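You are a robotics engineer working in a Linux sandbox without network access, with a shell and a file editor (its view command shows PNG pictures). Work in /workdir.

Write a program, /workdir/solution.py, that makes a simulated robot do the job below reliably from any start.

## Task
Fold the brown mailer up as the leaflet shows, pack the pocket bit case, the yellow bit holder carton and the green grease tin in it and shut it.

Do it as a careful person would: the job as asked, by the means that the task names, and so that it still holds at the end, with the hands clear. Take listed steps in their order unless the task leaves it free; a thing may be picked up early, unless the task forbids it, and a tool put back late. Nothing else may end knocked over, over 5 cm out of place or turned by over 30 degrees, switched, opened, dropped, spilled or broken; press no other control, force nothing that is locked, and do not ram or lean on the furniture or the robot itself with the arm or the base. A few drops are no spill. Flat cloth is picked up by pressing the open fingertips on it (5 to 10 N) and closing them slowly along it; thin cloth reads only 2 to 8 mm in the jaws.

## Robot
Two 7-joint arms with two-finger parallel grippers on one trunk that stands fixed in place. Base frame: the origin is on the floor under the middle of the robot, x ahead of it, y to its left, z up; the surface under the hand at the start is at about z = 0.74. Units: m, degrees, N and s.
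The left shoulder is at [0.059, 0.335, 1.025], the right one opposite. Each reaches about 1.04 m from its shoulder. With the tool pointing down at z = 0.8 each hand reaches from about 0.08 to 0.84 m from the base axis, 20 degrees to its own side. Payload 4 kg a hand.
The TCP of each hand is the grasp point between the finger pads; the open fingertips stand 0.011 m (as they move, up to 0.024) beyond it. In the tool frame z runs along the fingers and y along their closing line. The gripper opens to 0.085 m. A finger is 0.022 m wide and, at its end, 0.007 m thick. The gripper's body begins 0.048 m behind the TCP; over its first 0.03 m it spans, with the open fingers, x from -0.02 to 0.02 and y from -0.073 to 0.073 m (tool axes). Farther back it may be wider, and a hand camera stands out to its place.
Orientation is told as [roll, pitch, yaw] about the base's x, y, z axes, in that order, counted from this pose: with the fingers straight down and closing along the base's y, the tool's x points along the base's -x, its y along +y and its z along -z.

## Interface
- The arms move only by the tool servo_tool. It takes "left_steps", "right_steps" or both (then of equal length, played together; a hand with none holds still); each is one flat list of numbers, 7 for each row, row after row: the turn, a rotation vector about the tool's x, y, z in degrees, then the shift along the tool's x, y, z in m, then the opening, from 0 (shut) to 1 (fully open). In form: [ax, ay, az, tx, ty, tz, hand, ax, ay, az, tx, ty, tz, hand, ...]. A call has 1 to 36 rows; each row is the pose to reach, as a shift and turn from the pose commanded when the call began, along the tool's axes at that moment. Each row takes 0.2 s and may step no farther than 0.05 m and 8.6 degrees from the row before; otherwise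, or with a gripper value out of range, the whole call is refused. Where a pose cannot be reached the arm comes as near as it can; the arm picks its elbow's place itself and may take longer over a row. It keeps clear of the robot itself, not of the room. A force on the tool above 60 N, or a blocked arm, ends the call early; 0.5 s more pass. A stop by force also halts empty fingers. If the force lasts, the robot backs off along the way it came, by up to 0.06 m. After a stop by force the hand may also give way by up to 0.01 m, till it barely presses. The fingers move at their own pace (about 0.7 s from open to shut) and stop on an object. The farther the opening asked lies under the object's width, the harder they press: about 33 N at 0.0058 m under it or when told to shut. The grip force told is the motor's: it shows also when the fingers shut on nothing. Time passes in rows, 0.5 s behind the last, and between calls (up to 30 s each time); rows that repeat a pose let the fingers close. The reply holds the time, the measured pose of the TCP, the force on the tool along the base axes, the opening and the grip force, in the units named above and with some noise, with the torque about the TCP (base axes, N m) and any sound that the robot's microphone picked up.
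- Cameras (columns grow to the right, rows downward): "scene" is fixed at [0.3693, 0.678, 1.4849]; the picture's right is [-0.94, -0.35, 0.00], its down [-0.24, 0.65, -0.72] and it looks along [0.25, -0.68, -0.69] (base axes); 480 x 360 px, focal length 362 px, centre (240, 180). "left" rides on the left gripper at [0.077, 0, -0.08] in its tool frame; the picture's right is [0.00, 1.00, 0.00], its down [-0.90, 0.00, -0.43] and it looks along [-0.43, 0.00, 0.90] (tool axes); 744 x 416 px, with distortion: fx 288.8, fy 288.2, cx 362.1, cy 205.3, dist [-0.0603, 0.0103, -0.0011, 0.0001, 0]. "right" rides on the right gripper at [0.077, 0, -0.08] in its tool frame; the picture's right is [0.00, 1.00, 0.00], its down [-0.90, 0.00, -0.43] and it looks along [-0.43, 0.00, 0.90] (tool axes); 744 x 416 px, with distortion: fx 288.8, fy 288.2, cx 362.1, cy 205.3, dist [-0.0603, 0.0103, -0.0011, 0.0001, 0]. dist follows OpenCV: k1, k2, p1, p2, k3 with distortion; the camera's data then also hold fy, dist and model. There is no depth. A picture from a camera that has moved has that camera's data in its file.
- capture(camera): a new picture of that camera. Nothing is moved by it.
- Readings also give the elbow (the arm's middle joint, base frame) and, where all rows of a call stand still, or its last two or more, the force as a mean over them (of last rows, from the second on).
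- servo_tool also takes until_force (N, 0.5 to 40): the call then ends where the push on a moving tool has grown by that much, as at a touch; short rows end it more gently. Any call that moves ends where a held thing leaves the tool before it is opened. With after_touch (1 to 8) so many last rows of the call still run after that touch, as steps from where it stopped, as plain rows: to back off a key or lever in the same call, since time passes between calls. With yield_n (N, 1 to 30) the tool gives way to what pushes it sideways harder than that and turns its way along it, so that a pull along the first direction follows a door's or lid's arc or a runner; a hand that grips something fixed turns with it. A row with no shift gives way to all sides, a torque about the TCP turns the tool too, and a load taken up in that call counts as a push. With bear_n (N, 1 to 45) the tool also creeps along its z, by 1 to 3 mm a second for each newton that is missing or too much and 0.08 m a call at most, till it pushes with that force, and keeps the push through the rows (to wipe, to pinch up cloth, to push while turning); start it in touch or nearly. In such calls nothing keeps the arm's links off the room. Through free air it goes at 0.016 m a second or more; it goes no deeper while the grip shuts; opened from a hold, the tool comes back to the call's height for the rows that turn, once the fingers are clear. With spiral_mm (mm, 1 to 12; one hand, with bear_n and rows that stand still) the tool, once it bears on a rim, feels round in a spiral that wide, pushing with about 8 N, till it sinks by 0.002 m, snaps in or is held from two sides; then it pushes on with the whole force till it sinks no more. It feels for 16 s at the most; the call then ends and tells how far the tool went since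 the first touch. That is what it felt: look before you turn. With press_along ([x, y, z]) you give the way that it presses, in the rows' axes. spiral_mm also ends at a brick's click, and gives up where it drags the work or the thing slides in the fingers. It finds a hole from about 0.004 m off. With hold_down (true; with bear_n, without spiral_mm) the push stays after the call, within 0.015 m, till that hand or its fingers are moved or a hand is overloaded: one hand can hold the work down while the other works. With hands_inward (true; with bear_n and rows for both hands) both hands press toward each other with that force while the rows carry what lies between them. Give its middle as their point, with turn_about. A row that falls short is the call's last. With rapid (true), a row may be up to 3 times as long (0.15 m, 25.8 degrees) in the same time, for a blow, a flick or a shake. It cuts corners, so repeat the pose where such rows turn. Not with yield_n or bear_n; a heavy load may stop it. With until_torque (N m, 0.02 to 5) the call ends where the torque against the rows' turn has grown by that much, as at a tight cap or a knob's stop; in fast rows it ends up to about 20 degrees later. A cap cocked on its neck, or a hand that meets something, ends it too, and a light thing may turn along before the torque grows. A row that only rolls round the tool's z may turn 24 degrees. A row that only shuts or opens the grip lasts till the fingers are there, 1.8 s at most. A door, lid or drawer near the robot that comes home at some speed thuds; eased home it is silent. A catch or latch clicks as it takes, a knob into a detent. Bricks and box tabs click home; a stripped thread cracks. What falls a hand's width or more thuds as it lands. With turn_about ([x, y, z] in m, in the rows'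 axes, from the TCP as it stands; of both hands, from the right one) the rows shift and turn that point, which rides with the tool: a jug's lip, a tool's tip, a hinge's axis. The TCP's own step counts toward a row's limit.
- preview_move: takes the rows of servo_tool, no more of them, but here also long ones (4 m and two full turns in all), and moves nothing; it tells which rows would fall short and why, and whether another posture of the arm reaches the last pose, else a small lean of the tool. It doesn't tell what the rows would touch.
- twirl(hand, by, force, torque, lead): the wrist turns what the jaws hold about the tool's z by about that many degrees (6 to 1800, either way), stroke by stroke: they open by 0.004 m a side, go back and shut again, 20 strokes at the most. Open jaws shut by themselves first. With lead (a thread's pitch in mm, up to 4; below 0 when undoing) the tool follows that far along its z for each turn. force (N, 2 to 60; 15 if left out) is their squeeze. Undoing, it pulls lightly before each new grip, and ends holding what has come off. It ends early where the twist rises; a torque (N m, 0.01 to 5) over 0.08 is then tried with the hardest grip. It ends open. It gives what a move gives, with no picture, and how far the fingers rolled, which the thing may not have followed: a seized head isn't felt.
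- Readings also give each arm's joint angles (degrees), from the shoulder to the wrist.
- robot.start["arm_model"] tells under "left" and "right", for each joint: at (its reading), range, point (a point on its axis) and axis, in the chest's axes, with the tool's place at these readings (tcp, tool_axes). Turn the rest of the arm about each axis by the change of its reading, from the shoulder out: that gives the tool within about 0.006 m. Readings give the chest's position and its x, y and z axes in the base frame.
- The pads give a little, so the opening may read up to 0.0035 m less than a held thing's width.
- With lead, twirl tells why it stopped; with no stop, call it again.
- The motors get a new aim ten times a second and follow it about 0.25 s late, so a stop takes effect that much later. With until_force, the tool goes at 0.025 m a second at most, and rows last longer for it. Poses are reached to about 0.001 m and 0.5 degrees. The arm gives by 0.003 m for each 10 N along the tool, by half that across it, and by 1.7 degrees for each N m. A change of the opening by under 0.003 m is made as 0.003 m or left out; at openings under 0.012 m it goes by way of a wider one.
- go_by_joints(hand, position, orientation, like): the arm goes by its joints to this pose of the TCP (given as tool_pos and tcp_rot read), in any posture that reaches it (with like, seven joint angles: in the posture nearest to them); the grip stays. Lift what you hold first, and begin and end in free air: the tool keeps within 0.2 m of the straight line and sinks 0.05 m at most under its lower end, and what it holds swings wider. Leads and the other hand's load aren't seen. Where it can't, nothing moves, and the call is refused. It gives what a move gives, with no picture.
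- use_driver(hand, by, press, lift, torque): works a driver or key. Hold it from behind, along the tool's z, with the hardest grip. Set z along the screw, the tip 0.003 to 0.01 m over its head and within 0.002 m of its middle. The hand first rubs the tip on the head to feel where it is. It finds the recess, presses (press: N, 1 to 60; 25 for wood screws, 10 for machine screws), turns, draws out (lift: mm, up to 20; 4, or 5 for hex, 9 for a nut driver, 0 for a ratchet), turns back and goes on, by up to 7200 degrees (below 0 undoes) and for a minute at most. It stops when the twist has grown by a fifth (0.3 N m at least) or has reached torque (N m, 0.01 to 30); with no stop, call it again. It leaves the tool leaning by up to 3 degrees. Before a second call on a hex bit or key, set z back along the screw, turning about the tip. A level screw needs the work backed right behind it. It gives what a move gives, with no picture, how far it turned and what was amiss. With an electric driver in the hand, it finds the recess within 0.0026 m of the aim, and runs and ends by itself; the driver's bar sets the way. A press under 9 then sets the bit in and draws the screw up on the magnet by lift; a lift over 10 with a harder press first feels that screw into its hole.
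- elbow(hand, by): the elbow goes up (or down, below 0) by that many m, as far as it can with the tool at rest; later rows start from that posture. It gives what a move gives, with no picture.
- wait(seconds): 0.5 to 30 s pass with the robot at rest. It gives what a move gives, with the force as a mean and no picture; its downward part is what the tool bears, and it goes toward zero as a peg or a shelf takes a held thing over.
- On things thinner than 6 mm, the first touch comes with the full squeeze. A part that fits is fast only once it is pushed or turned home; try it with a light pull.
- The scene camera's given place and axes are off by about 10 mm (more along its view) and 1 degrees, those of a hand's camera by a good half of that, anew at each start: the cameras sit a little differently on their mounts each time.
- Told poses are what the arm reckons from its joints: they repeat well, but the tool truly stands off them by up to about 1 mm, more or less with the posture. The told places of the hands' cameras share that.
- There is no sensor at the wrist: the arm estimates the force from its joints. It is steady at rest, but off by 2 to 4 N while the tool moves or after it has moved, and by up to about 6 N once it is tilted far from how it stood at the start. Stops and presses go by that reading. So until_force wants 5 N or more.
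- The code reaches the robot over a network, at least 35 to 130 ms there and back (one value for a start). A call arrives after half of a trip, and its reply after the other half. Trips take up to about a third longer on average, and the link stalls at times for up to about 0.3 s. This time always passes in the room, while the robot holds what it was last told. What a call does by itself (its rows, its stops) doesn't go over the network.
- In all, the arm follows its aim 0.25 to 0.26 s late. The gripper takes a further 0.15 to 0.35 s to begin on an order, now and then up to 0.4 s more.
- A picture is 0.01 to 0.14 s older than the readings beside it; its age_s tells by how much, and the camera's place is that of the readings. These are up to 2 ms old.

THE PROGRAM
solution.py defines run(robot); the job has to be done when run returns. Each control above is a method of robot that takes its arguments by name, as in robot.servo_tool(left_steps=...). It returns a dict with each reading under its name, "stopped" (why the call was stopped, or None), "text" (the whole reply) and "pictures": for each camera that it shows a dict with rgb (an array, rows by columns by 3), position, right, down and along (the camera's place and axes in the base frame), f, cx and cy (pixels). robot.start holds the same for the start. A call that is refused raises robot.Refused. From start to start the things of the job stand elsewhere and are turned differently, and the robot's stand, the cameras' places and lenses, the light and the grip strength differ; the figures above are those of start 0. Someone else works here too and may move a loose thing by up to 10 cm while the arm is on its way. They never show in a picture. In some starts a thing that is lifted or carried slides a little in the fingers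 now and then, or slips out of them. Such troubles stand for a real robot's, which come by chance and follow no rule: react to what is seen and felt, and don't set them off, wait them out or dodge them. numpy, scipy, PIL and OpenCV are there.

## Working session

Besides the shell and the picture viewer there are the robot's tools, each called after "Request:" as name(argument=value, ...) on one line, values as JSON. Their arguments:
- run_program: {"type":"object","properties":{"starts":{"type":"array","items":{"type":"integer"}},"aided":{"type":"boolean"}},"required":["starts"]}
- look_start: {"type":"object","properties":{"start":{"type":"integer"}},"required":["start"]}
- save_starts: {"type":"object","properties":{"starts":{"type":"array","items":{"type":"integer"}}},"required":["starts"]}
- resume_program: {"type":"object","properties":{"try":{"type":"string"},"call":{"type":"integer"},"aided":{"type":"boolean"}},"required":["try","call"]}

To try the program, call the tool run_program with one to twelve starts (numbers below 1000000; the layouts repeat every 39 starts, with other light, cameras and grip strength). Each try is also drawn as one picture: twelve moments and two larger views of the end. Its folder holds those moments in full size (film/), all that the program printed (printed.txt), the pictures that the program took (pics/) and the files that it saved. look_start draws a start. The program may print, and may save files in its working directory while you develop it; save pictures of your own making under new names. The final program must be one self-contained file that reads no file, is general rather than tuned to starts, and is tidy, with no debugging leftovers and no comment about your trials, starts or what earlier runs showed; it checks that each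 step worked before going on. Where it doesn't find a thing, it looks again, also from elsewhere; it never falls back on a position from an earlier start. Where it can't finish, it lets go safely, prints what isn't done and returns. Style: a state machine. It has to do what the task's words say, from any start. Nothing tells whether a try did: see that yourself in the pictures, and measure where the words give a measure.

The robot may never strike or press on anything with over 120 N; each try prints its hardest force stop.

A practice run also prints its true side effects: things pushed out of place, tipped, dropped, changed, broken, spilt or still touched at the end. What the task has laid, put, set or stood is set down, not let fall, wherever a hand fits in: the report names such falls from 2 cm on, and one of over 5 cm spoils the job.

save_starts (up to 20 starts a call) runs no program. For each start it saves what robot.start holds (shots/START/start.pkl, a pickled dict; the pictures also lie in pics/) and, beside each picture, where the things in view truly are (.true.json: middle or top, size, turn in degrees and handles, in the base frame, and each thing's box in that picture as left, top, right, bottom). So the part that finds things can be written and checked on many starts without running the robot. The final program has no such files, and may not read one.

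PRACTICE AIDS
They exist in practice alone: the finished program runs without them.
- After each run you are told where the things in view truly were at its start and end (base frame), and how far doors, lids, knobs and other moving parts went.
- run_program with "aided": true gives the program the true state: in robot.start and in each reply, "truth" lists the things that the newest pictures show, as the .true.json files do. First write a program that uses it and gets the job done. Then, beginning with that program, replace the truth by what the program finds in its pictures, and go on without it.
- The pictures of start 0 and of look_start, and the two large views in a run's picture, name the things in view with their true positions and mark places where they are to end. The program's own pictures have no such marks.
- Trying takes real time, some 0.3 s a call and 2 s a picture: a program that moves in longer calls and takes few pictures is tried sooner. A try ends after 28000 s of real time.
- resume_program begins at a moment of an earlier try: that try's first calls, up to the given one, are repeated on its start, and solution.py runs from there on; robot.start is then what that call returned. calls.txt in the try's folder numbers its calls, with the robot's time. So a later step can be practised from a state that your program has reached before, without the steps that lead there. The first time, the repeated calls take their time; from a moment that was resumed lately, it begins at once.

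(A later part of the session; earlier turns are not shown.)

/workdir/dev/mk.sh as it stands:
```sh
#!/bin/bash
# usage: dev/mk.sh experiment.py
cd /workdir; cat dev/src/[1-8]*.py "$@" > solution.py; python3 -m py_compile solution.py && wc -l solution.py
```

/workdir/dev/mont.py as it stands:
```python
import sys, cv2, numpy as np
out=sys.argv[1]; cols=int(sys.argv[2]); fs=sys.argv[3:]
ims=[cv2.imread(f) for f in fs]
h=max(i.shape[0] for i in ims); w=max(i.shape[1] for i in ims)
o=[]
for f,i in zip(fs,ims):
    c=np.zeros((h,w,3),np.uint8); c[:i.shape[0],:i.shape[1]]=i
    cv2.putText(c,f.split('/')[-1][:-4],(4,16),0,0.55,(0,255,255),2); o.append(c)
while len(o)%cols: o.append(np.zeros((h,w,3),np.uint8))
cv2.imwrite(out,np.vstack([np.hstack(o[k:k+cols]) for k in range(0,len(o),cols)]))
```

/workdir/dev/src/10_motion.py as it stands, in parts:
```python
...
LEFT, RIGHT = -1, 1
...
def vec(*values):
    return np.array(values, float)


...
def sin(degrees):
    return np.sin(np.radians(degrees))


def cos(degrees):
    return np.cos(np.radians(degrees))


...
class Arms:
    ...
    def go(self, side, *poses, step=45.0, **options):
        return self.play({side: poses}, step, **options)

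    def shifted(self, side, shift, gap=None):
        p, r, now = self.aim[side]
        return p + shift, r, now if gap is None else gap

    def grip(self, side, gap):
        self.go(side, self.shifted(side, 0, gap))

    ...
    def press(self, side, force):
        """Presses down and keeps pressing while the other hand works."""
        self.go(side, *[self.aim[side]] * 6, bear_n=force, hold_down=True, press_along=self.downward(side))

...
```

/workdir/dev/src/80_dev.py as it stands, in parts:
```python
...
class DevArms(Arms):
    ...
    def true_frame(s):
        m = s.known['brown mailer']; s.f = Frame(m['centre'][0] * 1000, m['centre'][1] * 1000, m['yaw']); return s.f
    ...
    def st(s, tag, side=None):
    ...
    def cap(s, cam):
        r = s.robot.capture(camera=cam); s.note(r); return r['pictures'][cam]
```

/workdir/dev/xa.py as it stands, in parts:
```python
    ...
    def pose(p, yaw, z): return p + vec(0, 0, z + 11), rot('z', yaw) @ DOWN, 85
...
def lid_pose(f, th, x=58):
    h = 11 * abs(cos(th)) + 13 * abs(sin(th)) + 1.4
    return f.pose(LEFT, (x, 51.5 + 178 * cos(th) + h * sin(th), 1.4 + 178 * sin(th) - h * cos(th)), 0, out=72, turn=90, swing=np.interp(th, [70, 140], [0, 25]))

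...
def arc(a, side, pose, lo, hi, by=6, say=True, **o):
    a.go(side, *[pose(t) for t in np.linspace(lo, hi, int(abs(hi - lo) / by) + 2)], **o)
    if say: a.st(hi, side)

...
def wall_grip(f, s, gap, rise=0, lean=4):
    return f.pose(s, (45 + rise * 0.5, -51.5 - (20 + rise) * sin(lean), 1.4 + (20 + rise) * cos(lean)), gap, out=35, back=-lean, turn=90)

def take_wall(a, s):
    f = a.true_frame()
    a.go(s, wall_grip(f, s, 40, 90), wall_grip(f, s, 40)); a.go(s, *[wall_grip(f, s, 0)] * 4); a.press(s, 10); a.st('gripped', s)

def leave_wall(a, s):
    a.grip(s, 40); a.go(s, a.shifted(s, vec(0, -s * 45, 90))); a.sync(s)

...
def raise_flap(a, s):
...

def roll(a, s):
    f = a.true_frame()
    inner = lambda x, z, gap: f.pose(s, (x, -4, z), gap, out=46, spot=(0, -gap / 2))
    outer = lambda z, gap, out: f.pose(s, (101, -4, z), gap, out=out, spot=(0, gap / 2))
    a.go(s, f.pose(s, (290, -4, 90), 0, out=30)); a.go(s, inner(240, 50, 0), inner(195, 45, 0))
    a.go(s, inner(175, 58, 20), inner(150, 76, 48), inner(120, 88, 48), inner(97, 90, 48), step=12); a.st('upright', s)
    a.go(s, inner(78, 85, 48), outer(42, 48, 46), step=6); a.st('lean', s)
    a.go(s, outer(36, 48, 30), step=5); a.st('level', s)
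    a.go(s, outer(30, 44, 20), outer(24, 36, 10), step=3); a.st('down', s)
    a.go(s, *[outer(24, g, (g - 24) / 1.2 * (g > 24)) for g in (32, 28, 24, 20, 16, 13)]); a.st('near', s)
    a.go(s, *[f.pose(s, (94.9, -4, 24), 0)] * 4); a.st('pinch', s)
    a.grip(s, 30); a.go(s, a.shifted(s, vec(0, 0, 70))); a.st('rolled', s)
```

```bash
cd /workdir; grep -l "F=16" runs/*/printed.txt; for r in 015 016 017; do echo == $r; cut -c1-200 runs/${r}_start22/printed.txt | tail -22; done; tail -30 runs/024_start22/calls.txt | cut -c1-150
```

```text
runs/016_start22/printed.txt
== 015
 r tip [-0.2 35.3  8.4] F [ 9.4 -4.9 35.5] m=[0. 0. 1.] -96 0 
60 l tip [-22.7 -85.2  33.2] F [-1.7 -3.9 -3.1] m=[-1.  4. 18.] -96 19 F=11 B=19 lo=3 ro=3
10 l tip [ -22.  -103.1   -0.8] F [-1.4 -1.  -2.3] m=[-1.  1.  5.] -96 4 F=6 B=5 lo=1 ro=1
90 l tip [-22.3 -66.3  46. ] F [-0.3 -5.5  0.9] m=[-1.  6. 16.] -96 17 F=56 B=17 lfe=-1 rfe=-1 lo=3 ro=4
25 l tip [ -22.6 -100.3   10.7] F [ 0.1 -1.5 -1.4] m=[-1.  4.  1.] -96 0 F=26 B=7 rfe=-1 lo=1 ro=1
90 l tip [-21.4 -65.3  45.9] F [ 1.5 -4.9  0.1] m=[ 1.  2. 15.] -96 15 F=64 B=15 lfe=-1 rfe=-2 lo=3 ro=3
wait l tip [-21.5 -64.9  45.7] F [ 1.3 -4.  -0.7] m=[-0.  2. 15.] -96 15 F=64 B=15 lfe=-1 rfe=-2 lo=3 ro=3
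25 l tip [-22.7 -99.8  10.5] F [-0.6 -1.6 -2.3] m=[0. 0. 1.] -96 0 F=36 B=7 lfe=-1 rfe=-1 lo=1 ro=1
110 l tip [-21.2 -52.2  44.5] F [ 1.7 -5.7 -0.2] m=[0. 0. 8.] -96 8 F=103 B=8 lfe=-1 rfe=-1 lo=2 ro=2
35 l tip [-22.7 -96.7  17.7] F [-1.9 -0.8 -1.3] m=[0. 0. 1.] -96 0 F=51 B=6 lfe=-1 rfe=-1 lo=1 ro=1
125 l tip [-20.9 -40.6  40.7] F [ 2.5 -4.  -0.5] m=[0. 0. 2.] -96 0 F=121 B=6 lfe=-1 rfe=-1 lo=1 ro=1
 l tip [-22.3 -37.7  39.3] F [ 0.7  0.1 -1. ] m=[ 1. 44.  7.] -100 6 F=64 B=6 lfe=-1 rfe=-1
 l tip [-22.4 -37.8  39. ] F [ 0.6  0.2 -1.3] m=[ 1. 45.  7.] -100 6 F=63 B=6 lfe=-1 rfe=-1
150 l tip [-21.6 -24.2  24.9] F [ 1.   0.2 -1.4] m=[ 2. 61.  7.] -102 6 F=61 B=6 lfe=-1 rfe=-1
60 l tip [-21.7 -83.7  33.3] F [-0.1 -0.5  0.6] m=[ 2. 61.  7.] -102 6 F=60 B=6 lfe=-1 rfe=-1
174 l tip [-21.5 -18.7  10.8] F [-0.1 -4.2  4.2] m=[ 1. 75.  1.] -107 0 F=57 B=2 lfe=-1 rfe=-1
60 l tip [-21.8 -83.9  33.2] F [ 0.4 -0.8 -1.4] m=[ 1. 75.  3.] -107 2 F=57 lfe=-1 rfe=-1
wait l tip [-21.8 -83.9  33.2] F [ 0.5 -1.  -1.1] m=[ 1. 75.  3.] -107 2 F=57 lfe=-1 rfe=-1
== 016
90 l tip [  0.3 -65.2  45.4] F [-1.1 -3.8 -0.2] m=[-1.  1.  1.] -96 0 F=87 lo=1 ro=1
20 l tip [   0.2 -102.3    7.5] F [-1.3 -1.  -2. ] m=[-1.  1.  1.] -96 0 F=47 lo=1 ro=1
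90 l tip [  0.3 -65.7  45.9] F [ 0.1 -3.7  0.3] m=[0. 0. 1.] -96 0 F=87 lo=1 ro=1
wait30 l tip [  0.5 -65.2  45.7] F [-0.1 -2.7  0.2] m=[-0.  1.  1.] -96 0 F=87 lo=1 ro=1
20 l tip [ 1.000e-01 -1.022e+02  7.600e+00] F [-1.7 -1.1 -3.1] m=[-0.  1.  1.] -96 0 F=50 lo=1 ro=1
wait5 l tip [  -0.  -102.2    7.7] F [-1.8 -1.  -3.1] m=[-0.  1.  1.] -96 0 F=50 lo=1 ro=1
wait30 l tip [  -0.  -102.2    7.7] F [-1.7 -1.  -3.1] m=[-0.  1.  1.] -96 0 F=50 lo=1 ro=1
135 l tip [  0.6 -32.1  35. ] F [-0.9 -1.4  1.3] m=[0. 0. 1.] -96 0 F=132
40 l tip [  0.7 -94.9  21.2] F [-0.2 -1.4 -0.9] m=[0. 0. 1.] -96 0 F=67
135 l tip [  1.  -32.7  33.7] F [ 1.1 -3.   2.2] m=[-1. -0.  1.] -96 0 F=132
wait10 l tip [  0.5 -32.4  33.3] F [ 0.3 -2.   1.5] m=[-1. -0.  1.] -96 0 F=133
40 l tip [ -0.1 -94.9  20.3] F [-1.1 -0.9 -0.2] m=[-1. -0.  1.] -96 0 F=79
160 l tip [  0.4 -24.5  24.7] F [ -5.  -11.6  17.6] m=[0. 0. 1.] -96 0 F=147 lfe=-26 rfe=-26
60 l tip [  0.5 -84.   33. ] F [-0.1 -1.2 -0.8] m=[0. 0. 1.] -96 0 F=83 lfe=-15 rfe=-15
176 l tip [  0.2 -19.4  14.5] F [-5.9 -9.5 22.1] m=[-0.  1.  1.] -96 0 F=161 lfe=-77 rfe=-77
60 l tip [  0.5 -83.6  33.2] F [ 0.  -0.1 -0.9] m=[-0.  1.  1.] -96 0 F=89 lfe=-38 rfe=-38
176 l tip [ -0.1 -19.9  14.7] F [-5.3 -9.5 21.1] m=[0. 0. 1.] -96 0 F=161 lfe=-78 rfe=-78
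wait30 l tip [  0.  -19.4  14.5] F [-5.6 -8.1 22.4] m=[0. 0. 1.] -96 0 F=162 lfe=-79 rfe=-79
60 l tip [ -0.  -83.9  32.8] F [ 1.2 -1.6 -0.2] m=[0. 0. 1.] -96 0 F=97 lfe=-45 rfe=-45
wait5 l tip [ -0.1 -83.9  32.6] F [ 1.2 -1.5  0.1] m=[0. 0. 1.] -96 0 F=97 lfe=-45 rfe=-45
wait30 l tip [ -0.1 -83.9  32.6] F [ 0.9 -1.6  0.2] m=[-0.  1.  1.] -96 0 F=97 lfe=-45 rfe=-45
wait30 l tip [ -0.1 -83.9  32.6] F [ 1.1 -1.4  0.3] m=[-0.  1.  1.] -96 0 F=97 lfe=-45 rfe=-45
== 017
120 l tip [  0.7 -41.1  39.9] F [ 2.  -3.4  1.5] m=[-1. -0.  1.] -96 0 F=119 lo=1 ro=1
dwell 0 50 l tip [ -0.1 -88.   27. ] F [-0.6 -0.2 -1.1] m=[-1.  1.  1.] -96 0 F=67 lo=1 ro=1
120 l tip [  0.6 -41.2  39.9] F [ 0.8 -3.  -0.1] m=[-1.  1.  1.] -96 0 F=118 lo=1 ro=1
dwell 10 50 l tip [ -0.5 -88.1  26.4] F [-2.8 -1.8 -1.6] m=[-1.  1.  1.] -96 0 F=70 lo=1 ro=1
138 l tip [  0.4 -30.4  32.1] F [ 0.7 -3.7  3.7] m=[-1.  1.  1.] -96 0 F=135 lfe=-1 rfe=-1
dwell 0 50 l tip [  0.  -88.   26.3] F [-0.9 -1.1 -0.8] m=[-1.  1.  1.] -96 0 F=74 lfe=-1 rfe=-1
138 l tip [  0.2 -30.2  31.8] F [ 0.5 -3.3  2.4] m=[-1.  1.  1.] -96 0 F=135 lfe=-2 rfe=-2
dwell 0 50 l tip [ -0.2 -88.7  26.2] F [ 0.7 -0.8 -1.6] m=[-1.  1.  1.] -96 0 F=76 lfe=-1 rfe=-1
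138 l tip [  0.  -30.1  31.8] F [ 0.2 -3.6  3.3] m=[-1.  1.  1.] -96 0 F=135 lfe=-2 rfe=-2
dwell 0 50 l tip [  0.2 -89.3  26.3] F [-0.9 -2.  -1.9] m=[-1.  1.  1.] -96 0 F=77 lfe=-1 rfe=-1
138 l tip [  0.2 -29.8  31.7] F [ 1.  -3.9  2.5] m=[-1.  2.  1.] -96 0 F=135 lfe=-2 rfe=-2
dwell 3 50 l tip [ -0.1 -88.7  26.8] F [-0.7 -2.6 -2.7] m=[-1.  2.  1.] -96 0 F=80 lfe=-1 rfe=-1
138 l tip [  0.3 -30.   32. ] F [ 1.4 -3.4  2.5] m=[-1.  2.  1.] -96 0 F=135 lfe=-2 rfe=-2
dwell 10 50 l tip [ -0.4 -88.3  26.4] F [-1.7  0.8 -0.1] m=[-2.  2.  1.] -96 0 F=80 lfe=-1 rfe=-1
138 l tip [ -0.1 -30.   31.9] F [-0.7 -3.2  0.9] m=[-2.  2.  1.] -96 0 F=135 lfe=-1 rfe=-1
dwell 30 50 l tip [  0.  -88.1  26.5] F [-1.9 -0.4 -2.1] m=[-2.  2.  1.] -96 0 F=80 lfe=-1 rfe=-1
138 l tip [ -0.3 -29.6  31.5] F [ 1.3 -3.2  3.9] m=[-2.  3.  1.] -96 0 F=135 lfe=-2 rfe=-2
dwell 90 50 l tip [ -0.5 -88.   26.4] F [ 0.2 -1.7 -2.6] m=[-2.  4.  1.] -96 0 F=80 lfe=-1 rfe=-1
143 l tip [  0.1 -27.7  30.1] F [ 0.3 -4.   4.3] m=[-2.  4.  1.] -96 0 F=137 lfe=-4 rfe=-4
dwell 0 50 l tip [ -0.2 -89.   26.6] F [ 0.2 -1.2 -0.7] m=[-2.  4.  1.] -96 0 F=81 lfe=-1 rfe=-1
143 l tip [  0.4 -27.7  30.1] F [-0.8 -3.1  5.8] m=[-3.  4.  1.] -96 0 F=137 lfe=-4 rfe=-4
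dwell 30 50 l tip [ -0.4 -88.6  25.9] F [ 0.2 -1.4 -0.6] m=[-3.  4.  1.] -96 0 F=82 lfe=-1 rfe=-1
66 159.3 s servo_tool
67 162.5 s servo_tool
68 164.7 s servo_tool
69 167.3 s wait
70 169.7 s servo_tool
71 170.8 s servo_tool
72 172.7 s servo_tool
73 175.9 s servo_tool
74 178.1 s servo_tool
75 180.7 s wait
76 183.1 s servo_tool
77 184.8 s servo_tool
78 187.2 s servo_tool
79 191.8 s servo_tool
80 194.0 s servo_tool
81 196.6 s servo_tool
82 198.7 s servo_tool
83 200.1 s servo_tool
84 202.2 s servo_tool
85 204.6 s servo_tool
86 206.6 s servo_tool
87 207.8 s servo_tool
88 209.6 s servo_tool
89 211.4 s servo_tool
90 212.8 s servo_tool
91 214.5 s servo_tool
92 216.2 s servo_tool
93 216.3 s capture
94 216.4 s capture
95 216.6 s capture
```

```bash
cd /workdir; cut -c1-200 runs/021_start22/printed.txt; python3 dev/mont.py view/m.png 2 runs/024_start22/pics/*.png; ls runs/024_start22/pics
```

```text
drag 3.0 11.0 -90.0
drag 1.0 2.0 -90.0
[0] seesaw t=20 r tip [  1 -103 -20] g85 F[1 2 1] m=[-0 -7 12] 0 21 | 
[1] hold t=28 r tip [-10 -3  5] g85 F[ 7 -3 31] m=[ 2 -8 1] -1 0 | B=13 LID=9
[2] 102 t=32 l tip [-58 31 179] g0 F[-0 1 -5] m=[0 0 1] 0 0 | B=94 LID=10
[3] 32 t=35 l tip [-58 212 79] g0 F[-1 -2 -5] m=[0 0 1] 0 0 | B=41
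[4] slid t=40 m=[-2 51 1] 0 0 | B=38
edge 82.0
[5] 146 t=52 l tip [-59 -87 116] g0 F[ 1 0 -1] m=[0 0 2] 0 0 | B~38 LID=12
[6] 62 t=66 l tip [-58 150 149] g0 F[-1 -2 -5] m=[0 0 2] 0 0 | B=79
[7] 143 t=86 l tip [-65 -27 27] g0 F[-2 -4 4] m=[-0 2 1] -1 0 | F=136 B=78 lfe=-2 rfe=-2
[8] 65 t=100 l tip [-66 -83 36] g0 F[ 0 1 -1] m=[-0 2 1] -1 0 | F=81 B=78
[9] walls done t=107 r tip [42 49 93] g84 F[ 3 2 -1] m=[-4 20 1] 0 0 | F=81 B=76
[10] gripped t=114 r tip [ 44 -52 21] g3 F[ 5 2 11] m=[1 2 2] 0 0 | F=86 B=75
[11] 90 t=122 l tip [-102  16  17] g0 F[-3 0 -1] m=[0 0 2] 0 0 | F=86 B=80 lbe=87
[12] 150 t=124 l tip [-71 23 17] g0 F[-2 -1 -3] m=[0 0 2] 0 0 | F=86 B=74 lbe=138
[13] 55 t=129 l tip [-126  29  17] g0 F[ 1 -1 -3] m=[-1 -0 2] 0 0 | F=85 B=72 lbe=76
[14] 90 t=135 l tip [-102 -19  17] g0 F[-1 -2 -3] m=[1 1 2] 0 0 | F=85 B=72 lfe=86 lbe=76
[15] 150 t=138 l tip [-72 -25 17] g0 F[ 0 -0 -3] m=[1 0 1] 0 0 | F=85 B=71 lfe=148 lbe=76
[16] 55 t=143 l tip [-126 -32  18] g0 F[ 1 -0 -2] m=[0 0 2] 0 0 | F=86 B=71 lfe=83 lbe=76
[17] gripped t=156 l tip [-46 -53 18] g3 F[ 1 -2 10] m=[ 1 -1 2] 0 0 | F=86 B=71 lfe=83 lbe=76
[18] 90 t=162 r tip [100 18 19] g0 F[4 4 1] m=[0 0 2] 0 0 | F=86 B~71 lfe=83 lbe=76 rbe=89
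[19] 150 t=165 r tip [70 24 19] g0 F[4 2 0] m=[-0 1 2] 0 0 | F=86 B=74 lfe=83 lbe=76 rbe=139
[20] 55 t=170 r tip [125 31 19] g0 F[ 3 2 -0] m=[1 1 2] 0 0 | F=86 B~72 lfe=83 lbe=76 rbe=78
[21] 90 t=176 r tip [101 -17 19] g0 F[ 6 3 -0] m=[-0 1 2] 0 0 | F=86 B~72 lfe=82 lbe=76 rfe=88 rbe=78
[22] 150 t=178 r tip [ 70 -24 20] g0 F[3 3 2] m=[0 0 2] 0 0 | F=86 B=72 lfe=82 lbe=76 rfe=149 rbe=78
[23] 55 t=183 r tip [125 -31 19] g0 F[3 2 0] m=[0 0 2] 0 0 | F=86 B=72 lfe=82 lbe=76 rfe=83 rbe=78
[24] table t=189 r tip [187 -24  9] g85 F[1 0 5] m=[0 0 2] 0 0 | F=86 B=72 lfe=82 lbe=76 rfe=83 rbe=78
[25] edge t=191 r tip [182 -24 10] g85 F[2 0 3] m=[0 0 2] 0 0 | F=86 B=72 lfe=82 lbe=76 rfe=83 rbe=78
223.5527842934829 0.9193676790688867
[26] 0 t=191 r tip [181 -23 10] g85 F[6 0 7] m=[0 0 2] 0 0 | F=86 B=72 lfe=82 lbe=76 rfe=83 rbe=78
[27] 12 t=194 r tip [177 -24 36] g85 F[-0 0 2] m=[0 0 2] 0 0 | F=86 B=72 lfe=82 lbe=76 rfe=83 rbe=78
[28] 58 t=198 r tip [126 -25 122] g85 F[2 3 0] m=[0 0 2] 0 0 | F=86 B=72 lfe=82 lbe=76 rfe=83 rbe=78
[29] let go t=199 r tip [199 -26 109] g85 F[2 3 0] m=[0 0 1] 0 0 | F=86 B=72 lfe=82 lbe=76 rfe=83 rbe~78
122_scene.json
122_scene.png
123_left.json
123_left.png
124_right.json
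124_right.png
```

View /workdir/view/m.png

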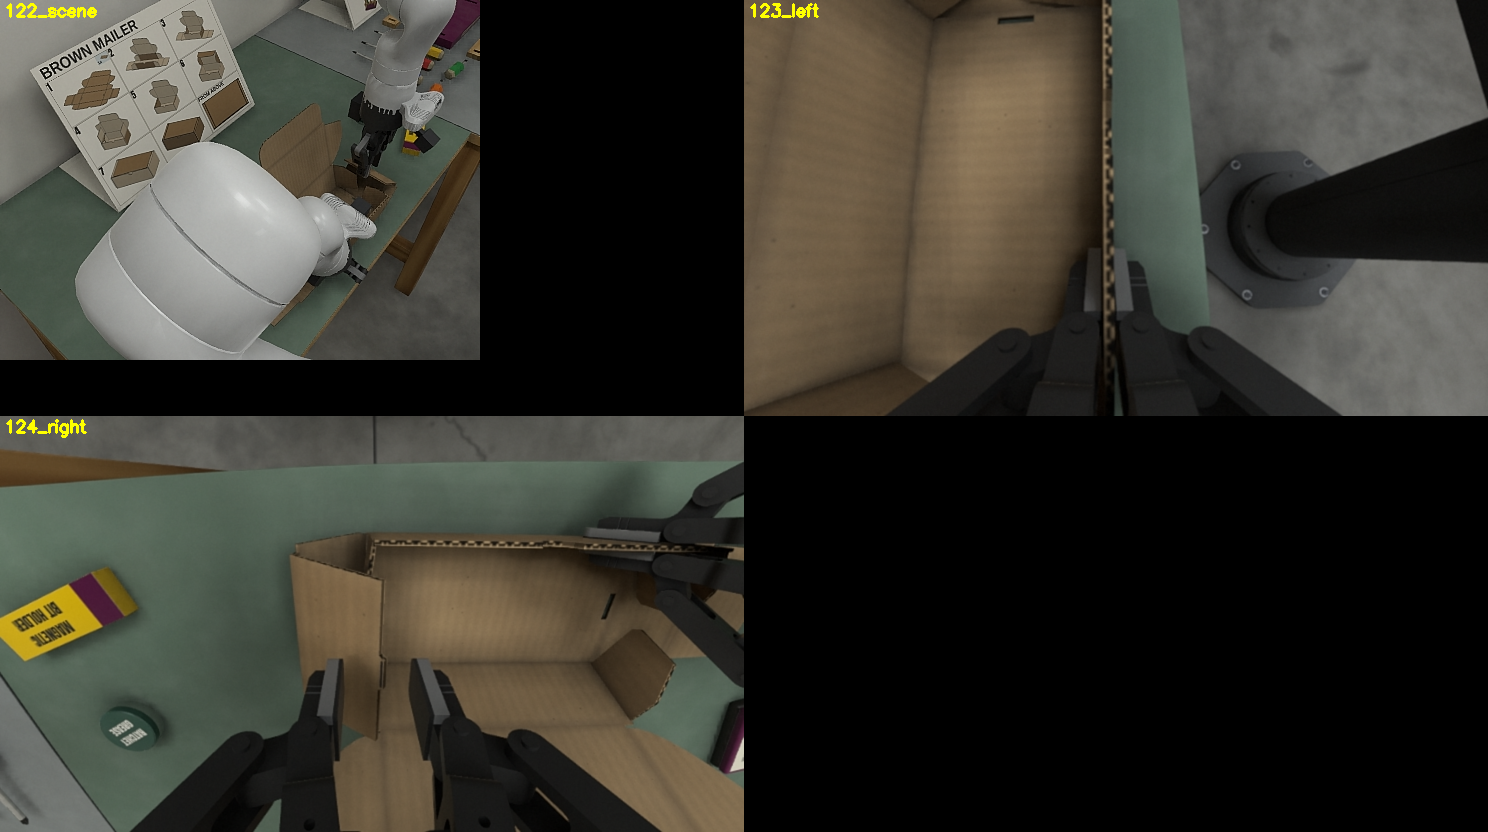

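```bash
cd /workdir; cat > dev/x3.py <<'E'
def run(robot):
    a = DevArms(robot); s = RIGHT; f = a.true_frame()
    a.aim[s] = (*a.aim[s][:2], 0); a.st('start', s)
    for z in (22, 19, 16, 13, 10):
        a.go(s, f.pose(s, (94, -4, z), 0), step=1.5); a.st(z, s)
    a.cap('left')
    print(a.reply['text'][:900])
    a.grip(s, 30); a.go(s, a.shifted(s, vec(0, 0, 70))); a.st('rolled', s)
E
dev/mk.sh dev/xa.py dev/x3.py
```

```text
295 solution.py
```

Request:
resume_program(try="024_start22", call=90, aided=true)

```text
start 22: the program ran to its end; ended at 222 s after 8 calls; force stops 0; side effects: mailer front is still touched; picture: runs/025_start22/film.png
truly, at the start (base frame, m): brown mailer middle [0.541, -0.007, 0.741], turned -106.0 degrees; pocket bit case middle [0.654, 0.299, 0.748], turned 17.0 degrees; brown mailer inside top [0.545, -0.008, 0.743], turned -106.0 degrees; yellow bit holder carton middle [0.497, -0.328, 0.748], turned -71.0 degrees; green grease tin middle [0.611, -0.317, 0.748], turned -60.0 degrees; brown mailer left front ear middle [0.497, 0.127, 0.741], turned to -0.0 degrees (shut 90.0, open 0.0); brown mailer left outer wall middle [0.576, 0.115, 0.741], turned to -0.0 degrees (shut 90.0, open 0.0); brown mailer left wall top middle [0.585, 0.146, 0.741], turned to -0.0 degrees (shut 90.0, open 0.0); brown mailer left inner wall middle [0.593, 0.177, 0.741], turned to -0.0 degrees (shut 90.0, open 0.0); brown mailer left back ear middle [0.649, 0.084, 0.741], turned to 0.0 degrees (shut 90.0, open 0.0); brown mailer front wall middle [0.464, 0.015, 0.741], turned to 0.0 degrees (shut 90.0, open 0.0); brown mailer back wall middle [0.619, -0.029, 0.741], turned to -0.0 degrees (shut 90.0, open 0.0);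 brown mailer left lid wing middle [0.724, 0.053, 0.741], turned to 0.0 degrees (shut 90.0, open 0.0); brown mailer right inner wall middle [0.489, -0.191, 0.741], turned to -0.0 degrees (shut 90.0, open 0.0); brown mailer right wall top middle [0.497, -0.161, 0.741], turned to -0.0 degrees (shut 90.0, open 0.0); brown mailer lid middle [0.694, -0.051, 0.741], turned to -0.0 degrees (shut 90.0, open 0.0)
truly, at the end (base frame, m): brown mailer middle [0.503, 0.002, 0.742], turned -92.0 degrees; pocket bit case middle [0.654, 0.299, 0.748], turned 17.0 degrees; brown mailer inside top [0.507, 0.002, 0.743], turned -92.0 degrees; yellow bit holder carton middle [0.497, -0.328, 0.748], turned -71.0 degrees; green grease tin middle [0.611, -0.317, 0.748], turned -60.0 degrees; brown mailer right inner wall middle [0.498, -0.108, 0.807], turned to 71.9 degrees (shut 90.0, open 0.0); brown mailer left front ear middle [0.474, 0.106, 0.771], turned to 71.5 degrees (shut 90.0, open 0.0); brown mailer front wall middle [0.449, 0.004, 0.77], turned to 85.5 degrees (shut 90.0, open 0.0); brown mailer right wall top middle [0.497, -0.132, 0.791], turned to 29.2 degrees (shut 90.0, open 0.0); brown mailer right front ear middle [0.468, -0.094, 0.771], turned to 83.0 degrees (shut 90.0, open 0.0); brown mailer right back ear middle [0.537, -0.099, 0.774], turned to 77.6 degrees (shut 90.0, open 0.0); brown mailer right outer wall middle [0.498, -0.114, 0.765], turned to 51.7 degrees (shut 90.0, open 0.0); brown mailer right lid wing middle [0.581, -0.109, 0.846], turned to 0.0 degrees (shut 90.0, open 0.0); brown mailer left outer wall middle [0.508, 0.13, 0.742], turned to 0.2 degrees (shut 90.0, open 0.0); brown mailer left back ear middle [0.545, 0.101, 0.774], turned to 76.4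 degrees (shut 90.0, open 0.0); brown mailer left wall top middle [0.509, 0.162, 0.742], turned to -0.0 degrees (shut 90.0, open 0.0)
truly, parts that move: brown mailer left front ear turns from 90 (shut) to 0 (open) degrees: -0 at the start, -0 to 82.5 on the way, 71.5 at the end; brown mailer left outer wall turns from 90 (shut) to 0 (open) degrees: -0 at the start, -0 to 0.2 on the way, 0.2 at the end; brown mailer left wall top turns from 90 (shut) to 0 (open) degrees: -0 at the start, -0 to -0 on the way, -0 at the end; brown mailer left inner wall turns from 90 (shut) to 0 (open) degrees: -0 at the start, -0 to -0 on the way, -0 at the end; brown mailer left back ear turns from 90 (shut) to 0 (open) degrees: 0 at the start, 0 to 76.4 on the way, 76.4 at the end; brown mailer front wall turns from 90 (shut) to 0 (open) degrees: 0 at the start, 0 to 85.8 on the way, 85.5 at the end; brown mailer back wall turns from 90 (shut) to 0 (open) degrees: -0 at the start, -0 to 73.4 on the way, 73.4 at the end; brown mailer left lid wing turns from 90 (shut) to 0 (open) degrees: 0 at the start, 0 to 0.3 on the way, 0.3 at the end
[0] start t=213 r tip [92 -5 25] g15 F[-3 -1 2] m=[0 0 1] 0 0 | F=86 B=72 lfe=74 lbe=76 rfe=90 rbe=90 ro=90 rt=46 ri=124
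[1] 22 t=215 r tip [95 -5 24] g10 F[-2 -3 5] m=[0 0 1] 0 0 | F=86 B=72 lfe=74 lbe=76 rfe=90 rbe=90 ro=90 rt=53 ri=125
[2] 19 t=216 r tip [95 -5 24] g9 F[-0 -4 10] m=[0 0 1] 0 0 | F=86 B=72 lfe=74 lbe=76 rfe=90 rbe=90 ro=90 rt=55 ri=124
[3] 16 t=217 r tip [95 -5 24] g9 F[ 1 -5 16] m=[0 0 1] 0 0 | F=86 B=72 lfe=74 lbe=76 rfe=90 rbe=90 ro=90 rt=56 ri=123
[4] 13 t=218 r tip [95 -4 24] g9 F[ 2 -6 22] m=[0 0 1] 0 0 | F=86 B=73 lfe=74 lbe=76 rfe=90 rbe=90 ro=90 rt=56 ri=123
[5] 10 t=219 r tip [95 -4 24] g9 F[ 3 -7 27] m=[0 0 1] 0 0 | F=86 B=73 lfe=74 lbe=76 rfe=90 rbe=90 ro=90 rt=56 ri=123
t: 218.8
left_tool_pos: [0.4512, 0.0643, 0.775]
left_tcp_rot: [-5.4, 34.4, 84.7]
left_force: [1.3, -1.1, 11.3]
left_still pressing with: 10
left_ft_torque: [0.05, 0.07, -0.11]
left_width: 0.0027
left_finger_force: 34.8
left_joint angles: [-16.4, 54.7, -44.2, 116.9, 8.1, 8.1, 75.7]
left_elbow: [0.3852, 0.4329, 1.2709]
right_tool_pos: [0.4952, -0.0928, 0.7879]
right_tcp_rot: [0.0, -0.1, -2.0]
right_force: [-7.3, -3.1, 27.5]
right_ft_torque: [-0.02, 0.62, -0.32]
right_width: 0.0094
right_finger_force: 34.8
right_joint angles: [-1.4, 56.6, -53.4, 94.1, 52.6, 57.6, 107.9]
right_elbow: [0.4079, -0.346, 1.2612]
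right joints allow a turn about the tool's z of: [360.0, -80.0]
chest position: [-0.0007, -0.0, 1.0249]
chest axes: [[1.0, 0.0, 0.0009], [0.0, 1.0, 0.0001], [-0.0009, -0.0001, 1.0]]
[6] rolled t=222 r tip [96 -3 79] g30 F[ 2 -0 2] m=[0 0 2] 0 0 | F=86 B=73 lfe=72 lbe=76 rfe=83 rbe=78 ro=52 rt=29 ri=72
```

```bash
cd /workdir; python3 - <<'E'
s=open('dev/xa.py').read()
j=s.index('def roll')
s=s[:j]+'''def roll(a, s):
    f = a.true_frame(); Y = -14
    inner = lambda x, z, gap: f.pose(s, (x, Y, z), gap, out=46, spot=(0, -gap / 2))
    outer = lambda z, gap, out: f.pose(s, (101, Y, z), gap, out=out, spot=(0, gap / 2))
    a.go(s, f.pose(s, (290, Y, 90), 0, out=30), inner(240, 50, 0), inner(195, 45, 0))
    a.go(s, inner(175, 58, 20), inner(150, 76, 48), inner(120, 88, 48), inner(97, 90, 48), step=12); a.st('upright', s)
    a.go(s, inner(78, 85, 48), outer(42, 48, 46), outer(36, 48, 30), step=6); a.st('level', s)
    a.go(s, outer(30, 44, 20), outer(26, 36, 10), outer(26, 30, 5), outer(26, 24, 0), step=3); a.st('down', s)

def seat(a, s):
    f = a.true_frame(); Y = -14
    outer = lambda z, gap, out: f.pose(s, (101, Y, z), gap, out=out, spot=(0, gap / 2))
    a.go(s, *[outer(26, g, 0) for g in (20, 16, 13)], *[f.pose(s, (94.9, Y, 26), 0)] * 4); a.st('pinch', s)
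    for z in (22, 18, 14):
        a.go(s, f.pose(s, (94.9, Y, z), 0), step=2); a.st(z, s)
    a.grip(s, 30); a.go(s, a.shifted(s, vec(0, 0, 70))); a.st('rolled', s)
'''
open('dev/xa.py','w').write(s)
E
cat > dev/x3.py <<'E'
def run(robot):
    a = DevArms(robot); s = RIGHT
    roll(a, s); f = a.true_frame()
    leave_wall(a, LEFT); a.go(LEFT, f.pose(LEFT, (230, 0, 170), 0, out=50, turn=90), lid_pose(f, 60, 190), lid_pose(f, 60))
    arc(a, LEFT, lambda t: lid_pose(f, t), 60, 93)
    seat(a, s)
    arc(a, LEFT, lambda t: lid_pose(f, t), 93, 70); a.cap('right'); a.st('end')
E
dev/mk.sh dev/xa.py dev/x3.py
```

```text
298 solution.py
```

Request:
resume_program(try="024_start22", call=82, aided=true)

```text
start 22: the program ran to its end; ended at 228 s after 16 calls; force stops 0; side effects: none; picture: runs/026_start22/film.png
truly, at the start (base frame, m): brown mailer middle [0.541, -0.007, 0.741], turned -106.0 degrees; pocket bit case middle [0.654, 0.299, 0.748], turned 17.0 degrees; brown mailer inside top [0.545, -0.008, 0.743], turned -106.0 degrees; yellow bit holder carton middle [0.497, -0.328, 0.748], turned -71.0 degrees; green grease tin middle [0.611, -0.317, 0.748], turned -60.0 degrees; brown mailer left front ear middle [0.497, 0.127, 0.741], turned to -0.0 degrees (shut 90.0, open 0.0); brown mailer left outer wall middle [0.576, 0.115, 0.741], turned to -0.0 degrees (shut 90.0, open 0.0); brown mailer left wall top middle [0.585, 0.146, 0.741], turned to -0.0 degrees (shut 90.0, open 0.0); brown mailer left inner wall middle [0.593, 0.177, 0.741], turned to -0.0 degrees (shut 90.0, open 0.0); brown mailer left back ear middle [0.649, 0.084, 0.741], turned to 0.0 degrees (shut 90.0, open 0.0); brown mailer front wall middle [0.464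, 0.015, 0.741], turned to 0.0 degrees (shut 90.0, open 0.0); brown mailer back wall middle [0.619, -0.029, 0.741], turned to -0.0 degrees (shut 90.0, open 0.0); brown mailer left lid wing middle [0.724, 0.053, 0.741], turned to 0.0 degrees (shut 90.0, open 0.0); brown mailer right inner wall middle [0.489, -0.191, 0.741], turned to -0.0 degrees (shut 90.0, open 0.0); brown mailer right wall top middle [0.497, -0.161, 0.741], turned to -0.0 degrees (shut 90.0, open 0.0); brown mailer lid middle [0.694, -0.051, 0.741], turned to -0.0 degrees (shut 90.0, open 0.0)
truly, at the end (base frame, m): brown mailer middle [0.486, 0.013, 0.741], turned -89.0 degrees; pocket bit case middle [0.654, 0.299, 0.748], turned 17.0 degrees; brown mailer inside top [0.49, 0.013, 0.743], turned -89.0 degrees; yellow bit holder carton middle [0.497, -0.328, 0.748], turned -71.0 degrees; green grease tin middle [0.611, -0.317, 0.748], turned -60.0 degrees; brown mailer right inner wall middle [0.487, -0.097, 0.807], turned to 73.0 degrees (shut 90.0, open 0.0); brown mailer right lid wing middle [0.549, -0.094, 0.849], turned to 0.0 degrees (shut 90.0, open 0.0); brown mailer right wall top middle [0.488, -0.122, 0.791], turned to 27.5 degrees (shut 90.0, open 0.0); brown mailer right front ear middle [0.454, -0.085, 0.772], turned to 83.0 degrees (shut 90.0, open 0.0); brown mailer right back ear middle [0.522, -0.086, 0.772], turned to 78.9 degrees (shut 90.0, open 0.0); brown mailer right outer wall middle [0.488, -0.103, 0.764], turned to 51.8 degrees (shut 90.0, open 0.0); brown mailer tuck flap middle [0.547, 0.014, 0.924], turned to 1.4 degrees (shut 90.0, open 0.0); brown mailer left lid wing middle [0.546, 0.122, 0.849], turned to 0.3 degrees (shut 90.0, open 0.0); brown mailer lid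 middle [0.548, 0.014, 0.849], turned to 9.4 degrees (shut 90.0, open 0.0); brown mailer front wall middle [0.43, 0.012, 0.77], turned to 81.2 degrees (shut 90.0, open 0.0); brown mailer back wall middle [0.542, 0.014, 0.77], turned to 80.3 degrees (shut 90.0, open 0.0)
truly, parts that move: brown mailer left front ear turns from 90 (shut) to 0 (open) degrees: -0 at the start, -0 to 82.5 on the way, 66.3 at the end; brown mailer left outer wall turns from 90 (shut) to 0 (open) degrees: -0 at the start, -0 to 0.2 on the way, 0.2 at the end; brown mailer left wall top turns from 90 (shut) to 0 (open) degrees: -0 at the start, -0 to -0 on the way, -0 at the end; brown mailer left inner wall turns from 90 (shut) to 0 (open) degrees: -0 at the start, -0 to -0 on the way, -0 at the end; brown mailer left back ear turns from 90 (shut) to 0 (open) degrees: 0 at the start, 0 to 76.4 on the way, 76.2 at the end; brown mailer front wall turns from 90 (shut) to 0 (open) degrees: 0 at the start, 0 to 85.8 on the way, 81.2 at the end; brown mailer back wall turns from 90 (shut) to 0 (open) degrees: -0 at the start, -0 to 85.2 on the way, 80.3 at the end; brown mailer left lid wing turns from 90 (shut) to 0 (open) degrees: 0 at the start, 0 to 0.3 on the way, 0.3 at the end
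[0] upright t=204 r tip [115 -14 73] g49 F[5 2 1] m=[0 0 2] 0 0 | F=86 B=71 lfe=77 lbe=76 rfe=88 rbe=85 ro=78 rt=6 ri=39
[1] level t=206 r tip [ 81 -14 48] g49 F[2 2 4] m=[-1 1 2] 0 0 | F=86 B=71 lfe=73 lbe=76 rfe=90 rbe=90 ro=90 rt=17 ri=82
[2] down t=209 r tip [ 87 -14 29] g27 F[0 2 1] m=[0 0 2] 0 0 | F=86 B=72 lfe=67 lbe=76 rfe=90 rbe=90 ro=90 rt=24 ri=126
[3] 93 t=217 l tip [-60 56 180] g0 F[-1 3 -4] m=[-3 -4 5] 2 3 | F=82 B=72 LID=22 T=2 lfe~66 lbe=76 rfe=90 rbe=90 ro=90 rt=29 ri=123
[4] pinch t=219 r tip [ 92 -14 29] g18 F[-1 -1 9] m=[ 1 -1 5] 1 3 | F=82 B=72 LID=21 T=2 lfe~66 lbe=76 rfe=90 rbe=90 ro=90 rt=40 ri=124
[5] 22 t=220 r tip [ 93 -14 28] g16 F[ 0 -2 14] m=[-0 -1 4] 1 2 | F=82 B=73 LID=22 T=2 lfe~66 lbe=76 rfe=90 rbe=90 ro=90 rt=43 ri=123
[6] 18 t=222 r tip [ 95 -13 25] g11 F[ 4 -2 17] m=[-0 -2 3] 1 1 | F=82 B=73 LID=23 T=2 lfe~66 lbe=76 rfe=90 rbe=90 ro=90 rt=53 ri=124
[7] 14 t=223 r tip [ 95 -13 24] g10 F[ 6 -3 25] m=[-0 -2 2] 2 0 | F=82 B=73 LID=23 T=2 lfe~66 lbe=76 rfe=90 rbe=90 ro=90 rt=55 ri=123
[8] rolled t=226 r tip [ 95 -14 84] g31 F[2 0 2] m=[ 9 -16 25] 3 10 | F=82 B=85 LID=10 T=2 lfe~66 lbe=76 rfe=88 rbe=88 ro=82 rt=32 ri=94
[9] 70 t=228 l tip [-51 135 162] g0 F[ 0 -0 -3] m=[ -7 -13  1] 1 0 | F=81 B=80 LID=9 lfe~66 lbe=76 rfe=83 rbe=79 ro=52 rt=28 ri=73
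[10] end t=228 m=[ -7 -13  1] 1 0 | F=81 B=80 LID=9 lfe~66 lbe~76 rfe=83 rbe=79 ro=52 rt=28 ri=73
```

```bash
cd /workdir
python3 - <<'E'
s=open('dev/xa.py').read()
s=s.replace("(45 + rise * 0.5,","(35 + rise * 0.5,")
s=s.replace("""    a.grip(s, 30); a.go(s, a.shifted(s, vec(0, 0, 70))); a.st('rolled', s)
""","")
s+='''
def lid_grip(f, s, th, gap, away=0):
    r = 105 + away * 0.5
    return f.pose(s, (76 + away * 0.87, 51.5 + r * cos(th), 1.4 + r * sin(th)), gap, out=60, back=90 - th, turn=90)

def take_lid(a, s):
    f = a.true_frame()
    a.go(s, f.pose(s, (200, 20, 190), 70, out=45, turn=45), lid_grip(f, s, 75, 70, 90), lid_grip(f, s, 75, 70))
    a.go(s, *[lid_grip(f, s, 75, 0)] * 4); a.st('lid gripped', s)
    arc(a, s, lambda t: lid_grip(f, s, t, 0), 75, 91); a.press(s, 8); a.st('lid held', s)
'''
open('dev/xa.py','w').write(s)
E
cat > dev/x3.py <<'E'
def run(robot):
    a = DevArms(robot)
    raise_flap(a, RIGHT); a.go(RIGHT, a.f.pose(RIGHT, (220, -40, 170), 40, out=35, turn=45))
    leave_wall(a, LEFT); take_wall(a, RIGHT)
    raise_flap(a, LEFT); take_lid(a, LEFT)
    leave_wall(a, RIGHT); roll(a, RIGHT); seat(a, RIGHT); s = RIGHT
    a.grip(s, 30); a.go(s, a.shifted(s, vec(0, 0, 70))); a.st('rolled', s); a.cap('right')
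E
dev/mk.sh dev/xa.py dev/x3.py
```

```text
307 solution.py
```

Request:
resume_program(try="021_start22", call=77, aided=true)

```text
start 22: the program ran to its end; ended at 255 s after 33 calls; force stops 0; side effects: mailer lid is still touched; mailer left dust is still touched; picture: runs/027_start22/film.png
truly, at the start (base frame, m): brown mailer middle [0.541, -0.007, 0.741], turned -106.0 degrees; pocket bit case middle [0.654, 0.299, 0.748], turned 17.0 degrees; brown mailer inside top [0.545, -0.008, 0.743], turned -106.0 degrees; yellow bit holder carton middle [0.497, -0.328, 0.748], turned -71.0 degrees; green grease tin middle [0.611, -0.317, 0.748], turned -60.0 degrees; brown mailer left front ear middle [0.497, 0.127, 0.741], turned to -0.0 degrees (shut 90.0, open 0.0); brown mailer left outer wall middle [0.576, 0.115, 0.741], turned to -0.0 degrees (shut 90.0, open 0.0); brown mailer left wall top middle [0.585, 0.146, 0.741], turned to -0.0 degrees (shut 90.0, open 0.0); brown mailer left inner wall middle [0.593, 0.177, 0.741], turned to -0.0 degrees (shut 90.0, open 0.0); brown mailer left back ear middle [0.649, 0.084, 0.741], turned to 0.0 degrees (shut 90.0, open 0.0); brown mailer front wall middle [0.464, 0.015, 0.741], turned to 0.0 degrees (shut 90.0, open 0.0); brown mailer back wall middle [0.619, -0.029, 0.741], turned to -0.0 degrees (shut 90.0, open 0.0); brown mailer left lid wing middle [0.724, 0.053, 0.741], turned to 0.0 degrees (shut 90.0, open 0.0); brown mailer right inner wall middle [0.489, -0.191, 0.741], turned to -0.0 degrees (shut 90.0, open 0.0); brown mailer right wall top middle [0.497, -0.161, 0.741], turned to -0.0 degrees (shut 90.0, open 0.0); brown mailer lid middle [0.694, -0.051, 0.741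], turned to -0.0 degrees (shut 90.0, open 0.0)
truly, at the end (base frame, m): brown mailer middle [0.5, 0.005, 0.742], turned -92.0 degrees; pocket bit case middle [0.654, 0.299, 0.748], turned 17.0 degrees; brown mailer inside top [0.504, 0.005, 0.743], turned -92.0 degrees; yellow bit holder carton middle [0.497, -0.328, 0.748], turned -71.0 degrees; green grease tin middle [0.611, -0.317, 0.748], turned -60.0 degrees; brown mailer left lid wing middle [0.555, 0.111, 0.85], turned to -0.1 degrees (shut 90.0, open 0.0); brown mailer right inner wall middle [0.496, -0.105, 0.806], turned to 70.9 degrees (shut 90.0, open 0.0); brown mailer right lid wing middle [0.547, -0.105, 0.85], turned to 0.0 degrees (shut 90.0, open 0.0); brown mailer right wall top middle [0.495, -0.13, 0.79], turned to 31.0 degrees (shut 90.0, open 0.0); brown mailer right front ear middle [0.463, -0.091, 0.772], turned to 83.0 degrees (shut 90.0, open 0.0); brown mailer right outer wall middle [0.496, -0.112, 0.764], turned to 51.1 degrees (shut 90.0, open 0.0); brown mailer right back ear middle [0.526, -0.092, 0.769], turned to 86.2 degrees (shut 90.0, open 0.0); brown mailer left back ear middle [0.534, 0.104, 0.769], turned to 76.4 degrees (shut 90.0, open 0.0); brown mailer lid middle [0.551, 0.003, 0.85], turned to 1.4 degrees (shut 90.0, open 0.0); brown mailer tuck flap middle [0.549, 0.003, 0.925], turned to 1.2 degrees (shut 90.0, open 0.0); brown mailer left front ear middle [0.469, 0.11, 0.772], turned to 68.0 degrees (shut 90.0, open 0.0)
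truly, parts that move: brown mailer left front ear turns from 90 (shut) to 0 (open) degrees: -0 at the start, -0 to 82.5 on the way, 68 at the end; brown mailer left outer wall turns from 90 (shut) to 0 (open) degrees: -0 at the start, -0 to 0.6 on the way, 0.1 at the end; brown mailer left wall top turns from 90 (shut) to 0 (open) degrees: -0 at the start, -0 to -0 on the way, -0 at the end; brown mailer left inner wall turns from 90 (shut) to 0 (open) degrees: -0 at the start, -0 to 67.7 on the way, 31.4 at the end; brown mailer left back ear turns from 90 (shut) to 0 (open) degrees: 0 at the start, 0 to 76.4 on the way, 76.4 at the end; brown mailer front wall turns from 90 (shut) to 0 (open) degrees: 0 at the start, 0 to 86.2 on the way, 80.6 at the end; brown mailer back wall turns from 90 (shut) to 0 (open) degrees: -0 at the start, -0 to 90 on the way, 89.8 at the end; brown mailer left lid wing turns from 90 (shut) to 0 (open) degrees: 0 at the start, -0.8 to 0.3 on the way, -0.1 at the end
[0] up t=194 r tip [139 -24 84] g85 F[ 5 1 -1] m=[-3 -0 1] 0 0 | F=86 B=72 lfe=78 lbe=76 rfe=83 rbe=78 ro=10 rt=11 ri=53
[1] 88 t=197 r tip [ 62 -24 104] g85 F[3 2 1] m=[-1 -0 1] 0 0 | F=86 B=72 lfe=78 lbe=76 rfe=85 rbe=78 ro=60 rt=12 ri=55
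[2] let go t=199 r tip [188 -24 101] g85 F[2 3 0] m=[0 0 2] 0 0 | F=86 B=72 lfe=77 lbe=76 rfe=83 rbe=78 ro=26 ri=28
[3] gripped t=210 r tip [ 35 -53 21] g3 F[3 2 7] m=[-1 -0 1] 0 0 | F=86 B=71 lfe=68 lbe=76 rfe=83 rbe=78 ro=25 ri=28
[4] up t=219 l tip [-138 -24  85] g85 F[-2 1 1] m=[3 1 2] 0 0 | F=86 B=71 lfe=68 lbe=76 rfe=83 rbe=78 li=68 ro=25 ri=28
[5] 88 t=222 l tip [-60 -24 104] g85 F[-0 -1 -0] m=[2 1 2] 0 0 | F=86 B=71 lfe=68 lbe=76 rfe=83 rbe=78 li~68 ro=25 ri=28
[6] let go t=223 l tip [-189 -25 101] g85 F[-1 1 -2] m=[0 0 2] 0 0 | F=86 B=71 lfe=68 lbe=76 rfe=83 rbe=78 li=31 ro=25 ri=28
[7] lid gripped t=229 l tip [-76 78 103] g3 F[-1 -1 -2] m=[0 0 2] 0 0 | F=86 B=75 lfe=68 lbe=76 rfe=83 rbe=78 li~31 ro=25 ri=28
[8] 91 t=231 l tip [-76 50 107] g3 F[-1 2 -1] m=[0 0 2] 1 1 | F=86 B=89 LID=2 lfe=68 lbe=76 rfe=83 rbe=77 li~31 ro=18 ri~28
[9] lid held t=233 l tip [-76 50 106] g3 F[-2 2 8] m=[0 0 1] 1 0 | F=86 B=89 LID=2 lfe=68 lbe=76 rfe=83 rbe=77 li~31 ro=17 ri~28
[10] upright t=242 r tip [114 -14 73] g48 F[5 2 1] m=[ 0 -1 2] 0 0 | F~81 B=90 LID=2 lfe=68 lbe=76 rfe=86 rbe=88 li~31 ro=78 rt=6 ri=40
[11] level t=244 r tip [ 81 -15 48] g49 F[5 0 4] m=[ 0 -1 2] 0 0 | F=80 B=90 lfe~68 lbe=76 rfe=89 rbe=90 li~31 ro=90 rt=18 ri=82
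[12] down t=246 r tip [ 88 -14 27] g24 F[0 0 3] m=[0 0 1] 0 0 | F=80 B=90 lfe~68 lbe=76 rfe=90 rbe=90 li~31 ro=90 rt=24 ri=131
[13] pinch t=249 r tip [ 96 -14 26] g9 F[3 1 1] m=[ 1 -1 2] 0 0 | F=81 B=90 lfe~68 lbe=76 rfe=90 rbe=90 li~31 ro=90 rt=57 ri=123
[14] 22 t=250 r tip [ 96 -14 26] g9 F[ 5 -1 9] m=[ 1 -1 1] 0 0 | F=81 B=90 lfe~68 lbe=76 rfe=90 rbe=90 li~31 ro=90 rt=58 ri=122
[15] 18 t=251 r tip [ 96 -14 26] g9 F[ 7 -3 17] m=[ 1 -1 1] 0 0 | F=81 B=90 lfe~68 lbe=76 rfe=90 rbe=90 li~31 ro=90 rt=58 ri=121
[16] 14 t=252 r tip [ 96 -14 26] g9 F[ 8 -4 25] m=[ 1 -1 1] 0 0 | F=81 B=90 lfe~68 lbe=76 rfe=90 rbe=90 li~31 ro=90 rt=59 ri=121
[17] rolled t=255 r tip [ 95 -14 85] g30 F[-1 1 1] m=[ 1 -1 2] 0 0 | F=81 B~90 lfe=68 lbe=76 rfe=83 rbe=86 li~31 ro=51 rt=31 ri=71
```

```bash
cd /workdir; tail -16 runs/027_start22/calls.txt; python3 - <<'E'
s=open('dev/xa.py').read()
i=s.index('def roll'); j=s.index('def seat')
s=s[:i]+'''def roll(a, s):
    f = a.true_frame(); Y = -14
    inner = lambda x, z, gap=22, out=46: f.pose(s, (x, Y, z), gap, out=out, spot=(0, -gap / 2))
    a.go(s, f.pose(s, (290, Y, 90), 0, out=30), inner(240, 30, 0), inner(200, 22, 0))
    a.go(s, inner(175, 35, 0), inner(155, 55, 10), inner(130, 70), inner(105, 76), step=12); a.st('upright', s)
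    for p in (inner(92, 77), inner(83, 70, 22, 35), inner(79, 60, 22, 18), inner(79.5, 50, 21, 4), inner(82, 40, 18, 0), inner(84, 26, 16, 0)):
        a.go(s, p, step=3); a.st('roll', s)

'''+s[j:]
s=s.replace("for g in (20, 16, 13)]","for g in (14, 12)]").replace("""    for z in (22, 18, 14):
        a.go(s, f.pose(s, (94.9, Y, z), 0), step=2); a.st(z, s)
""","")
open('dev/xa.py','w').write(s)
E
cat > dev/x3.py <<'E'
def run(robot):
    a = DevArms(robot); s = RIGHT
    roll(a, RIGHT); seat(a, RIGHT)
    a.grip(s, 30); a.go(s, a.shifted(s, vec(0, 0, 70))); a.st('rolled', s); a.cap('right')
E
dev/mk.sh dev/xa.py dev/x3.py
```

```text
95 229.3 s servo_tool
96 230.8 s servo_tool
97 232.6 s servo_tool
98 234.0 s servo_tool
99 235.9 s servo_tool
100 239.5 s servo_tool
101 241.9 s servo_tool
102 244.3 s servo_tool
103 246.5 s servo_tool
104 249.0 s servo_tool
105 250.1 s servo_tool
106 251.1 s servo_tool
107 252.1 s servo_tool
108 253.9 s servo_tool
109 254.9 s servo_tool
110 255.0 s capture
301 solution.py
```

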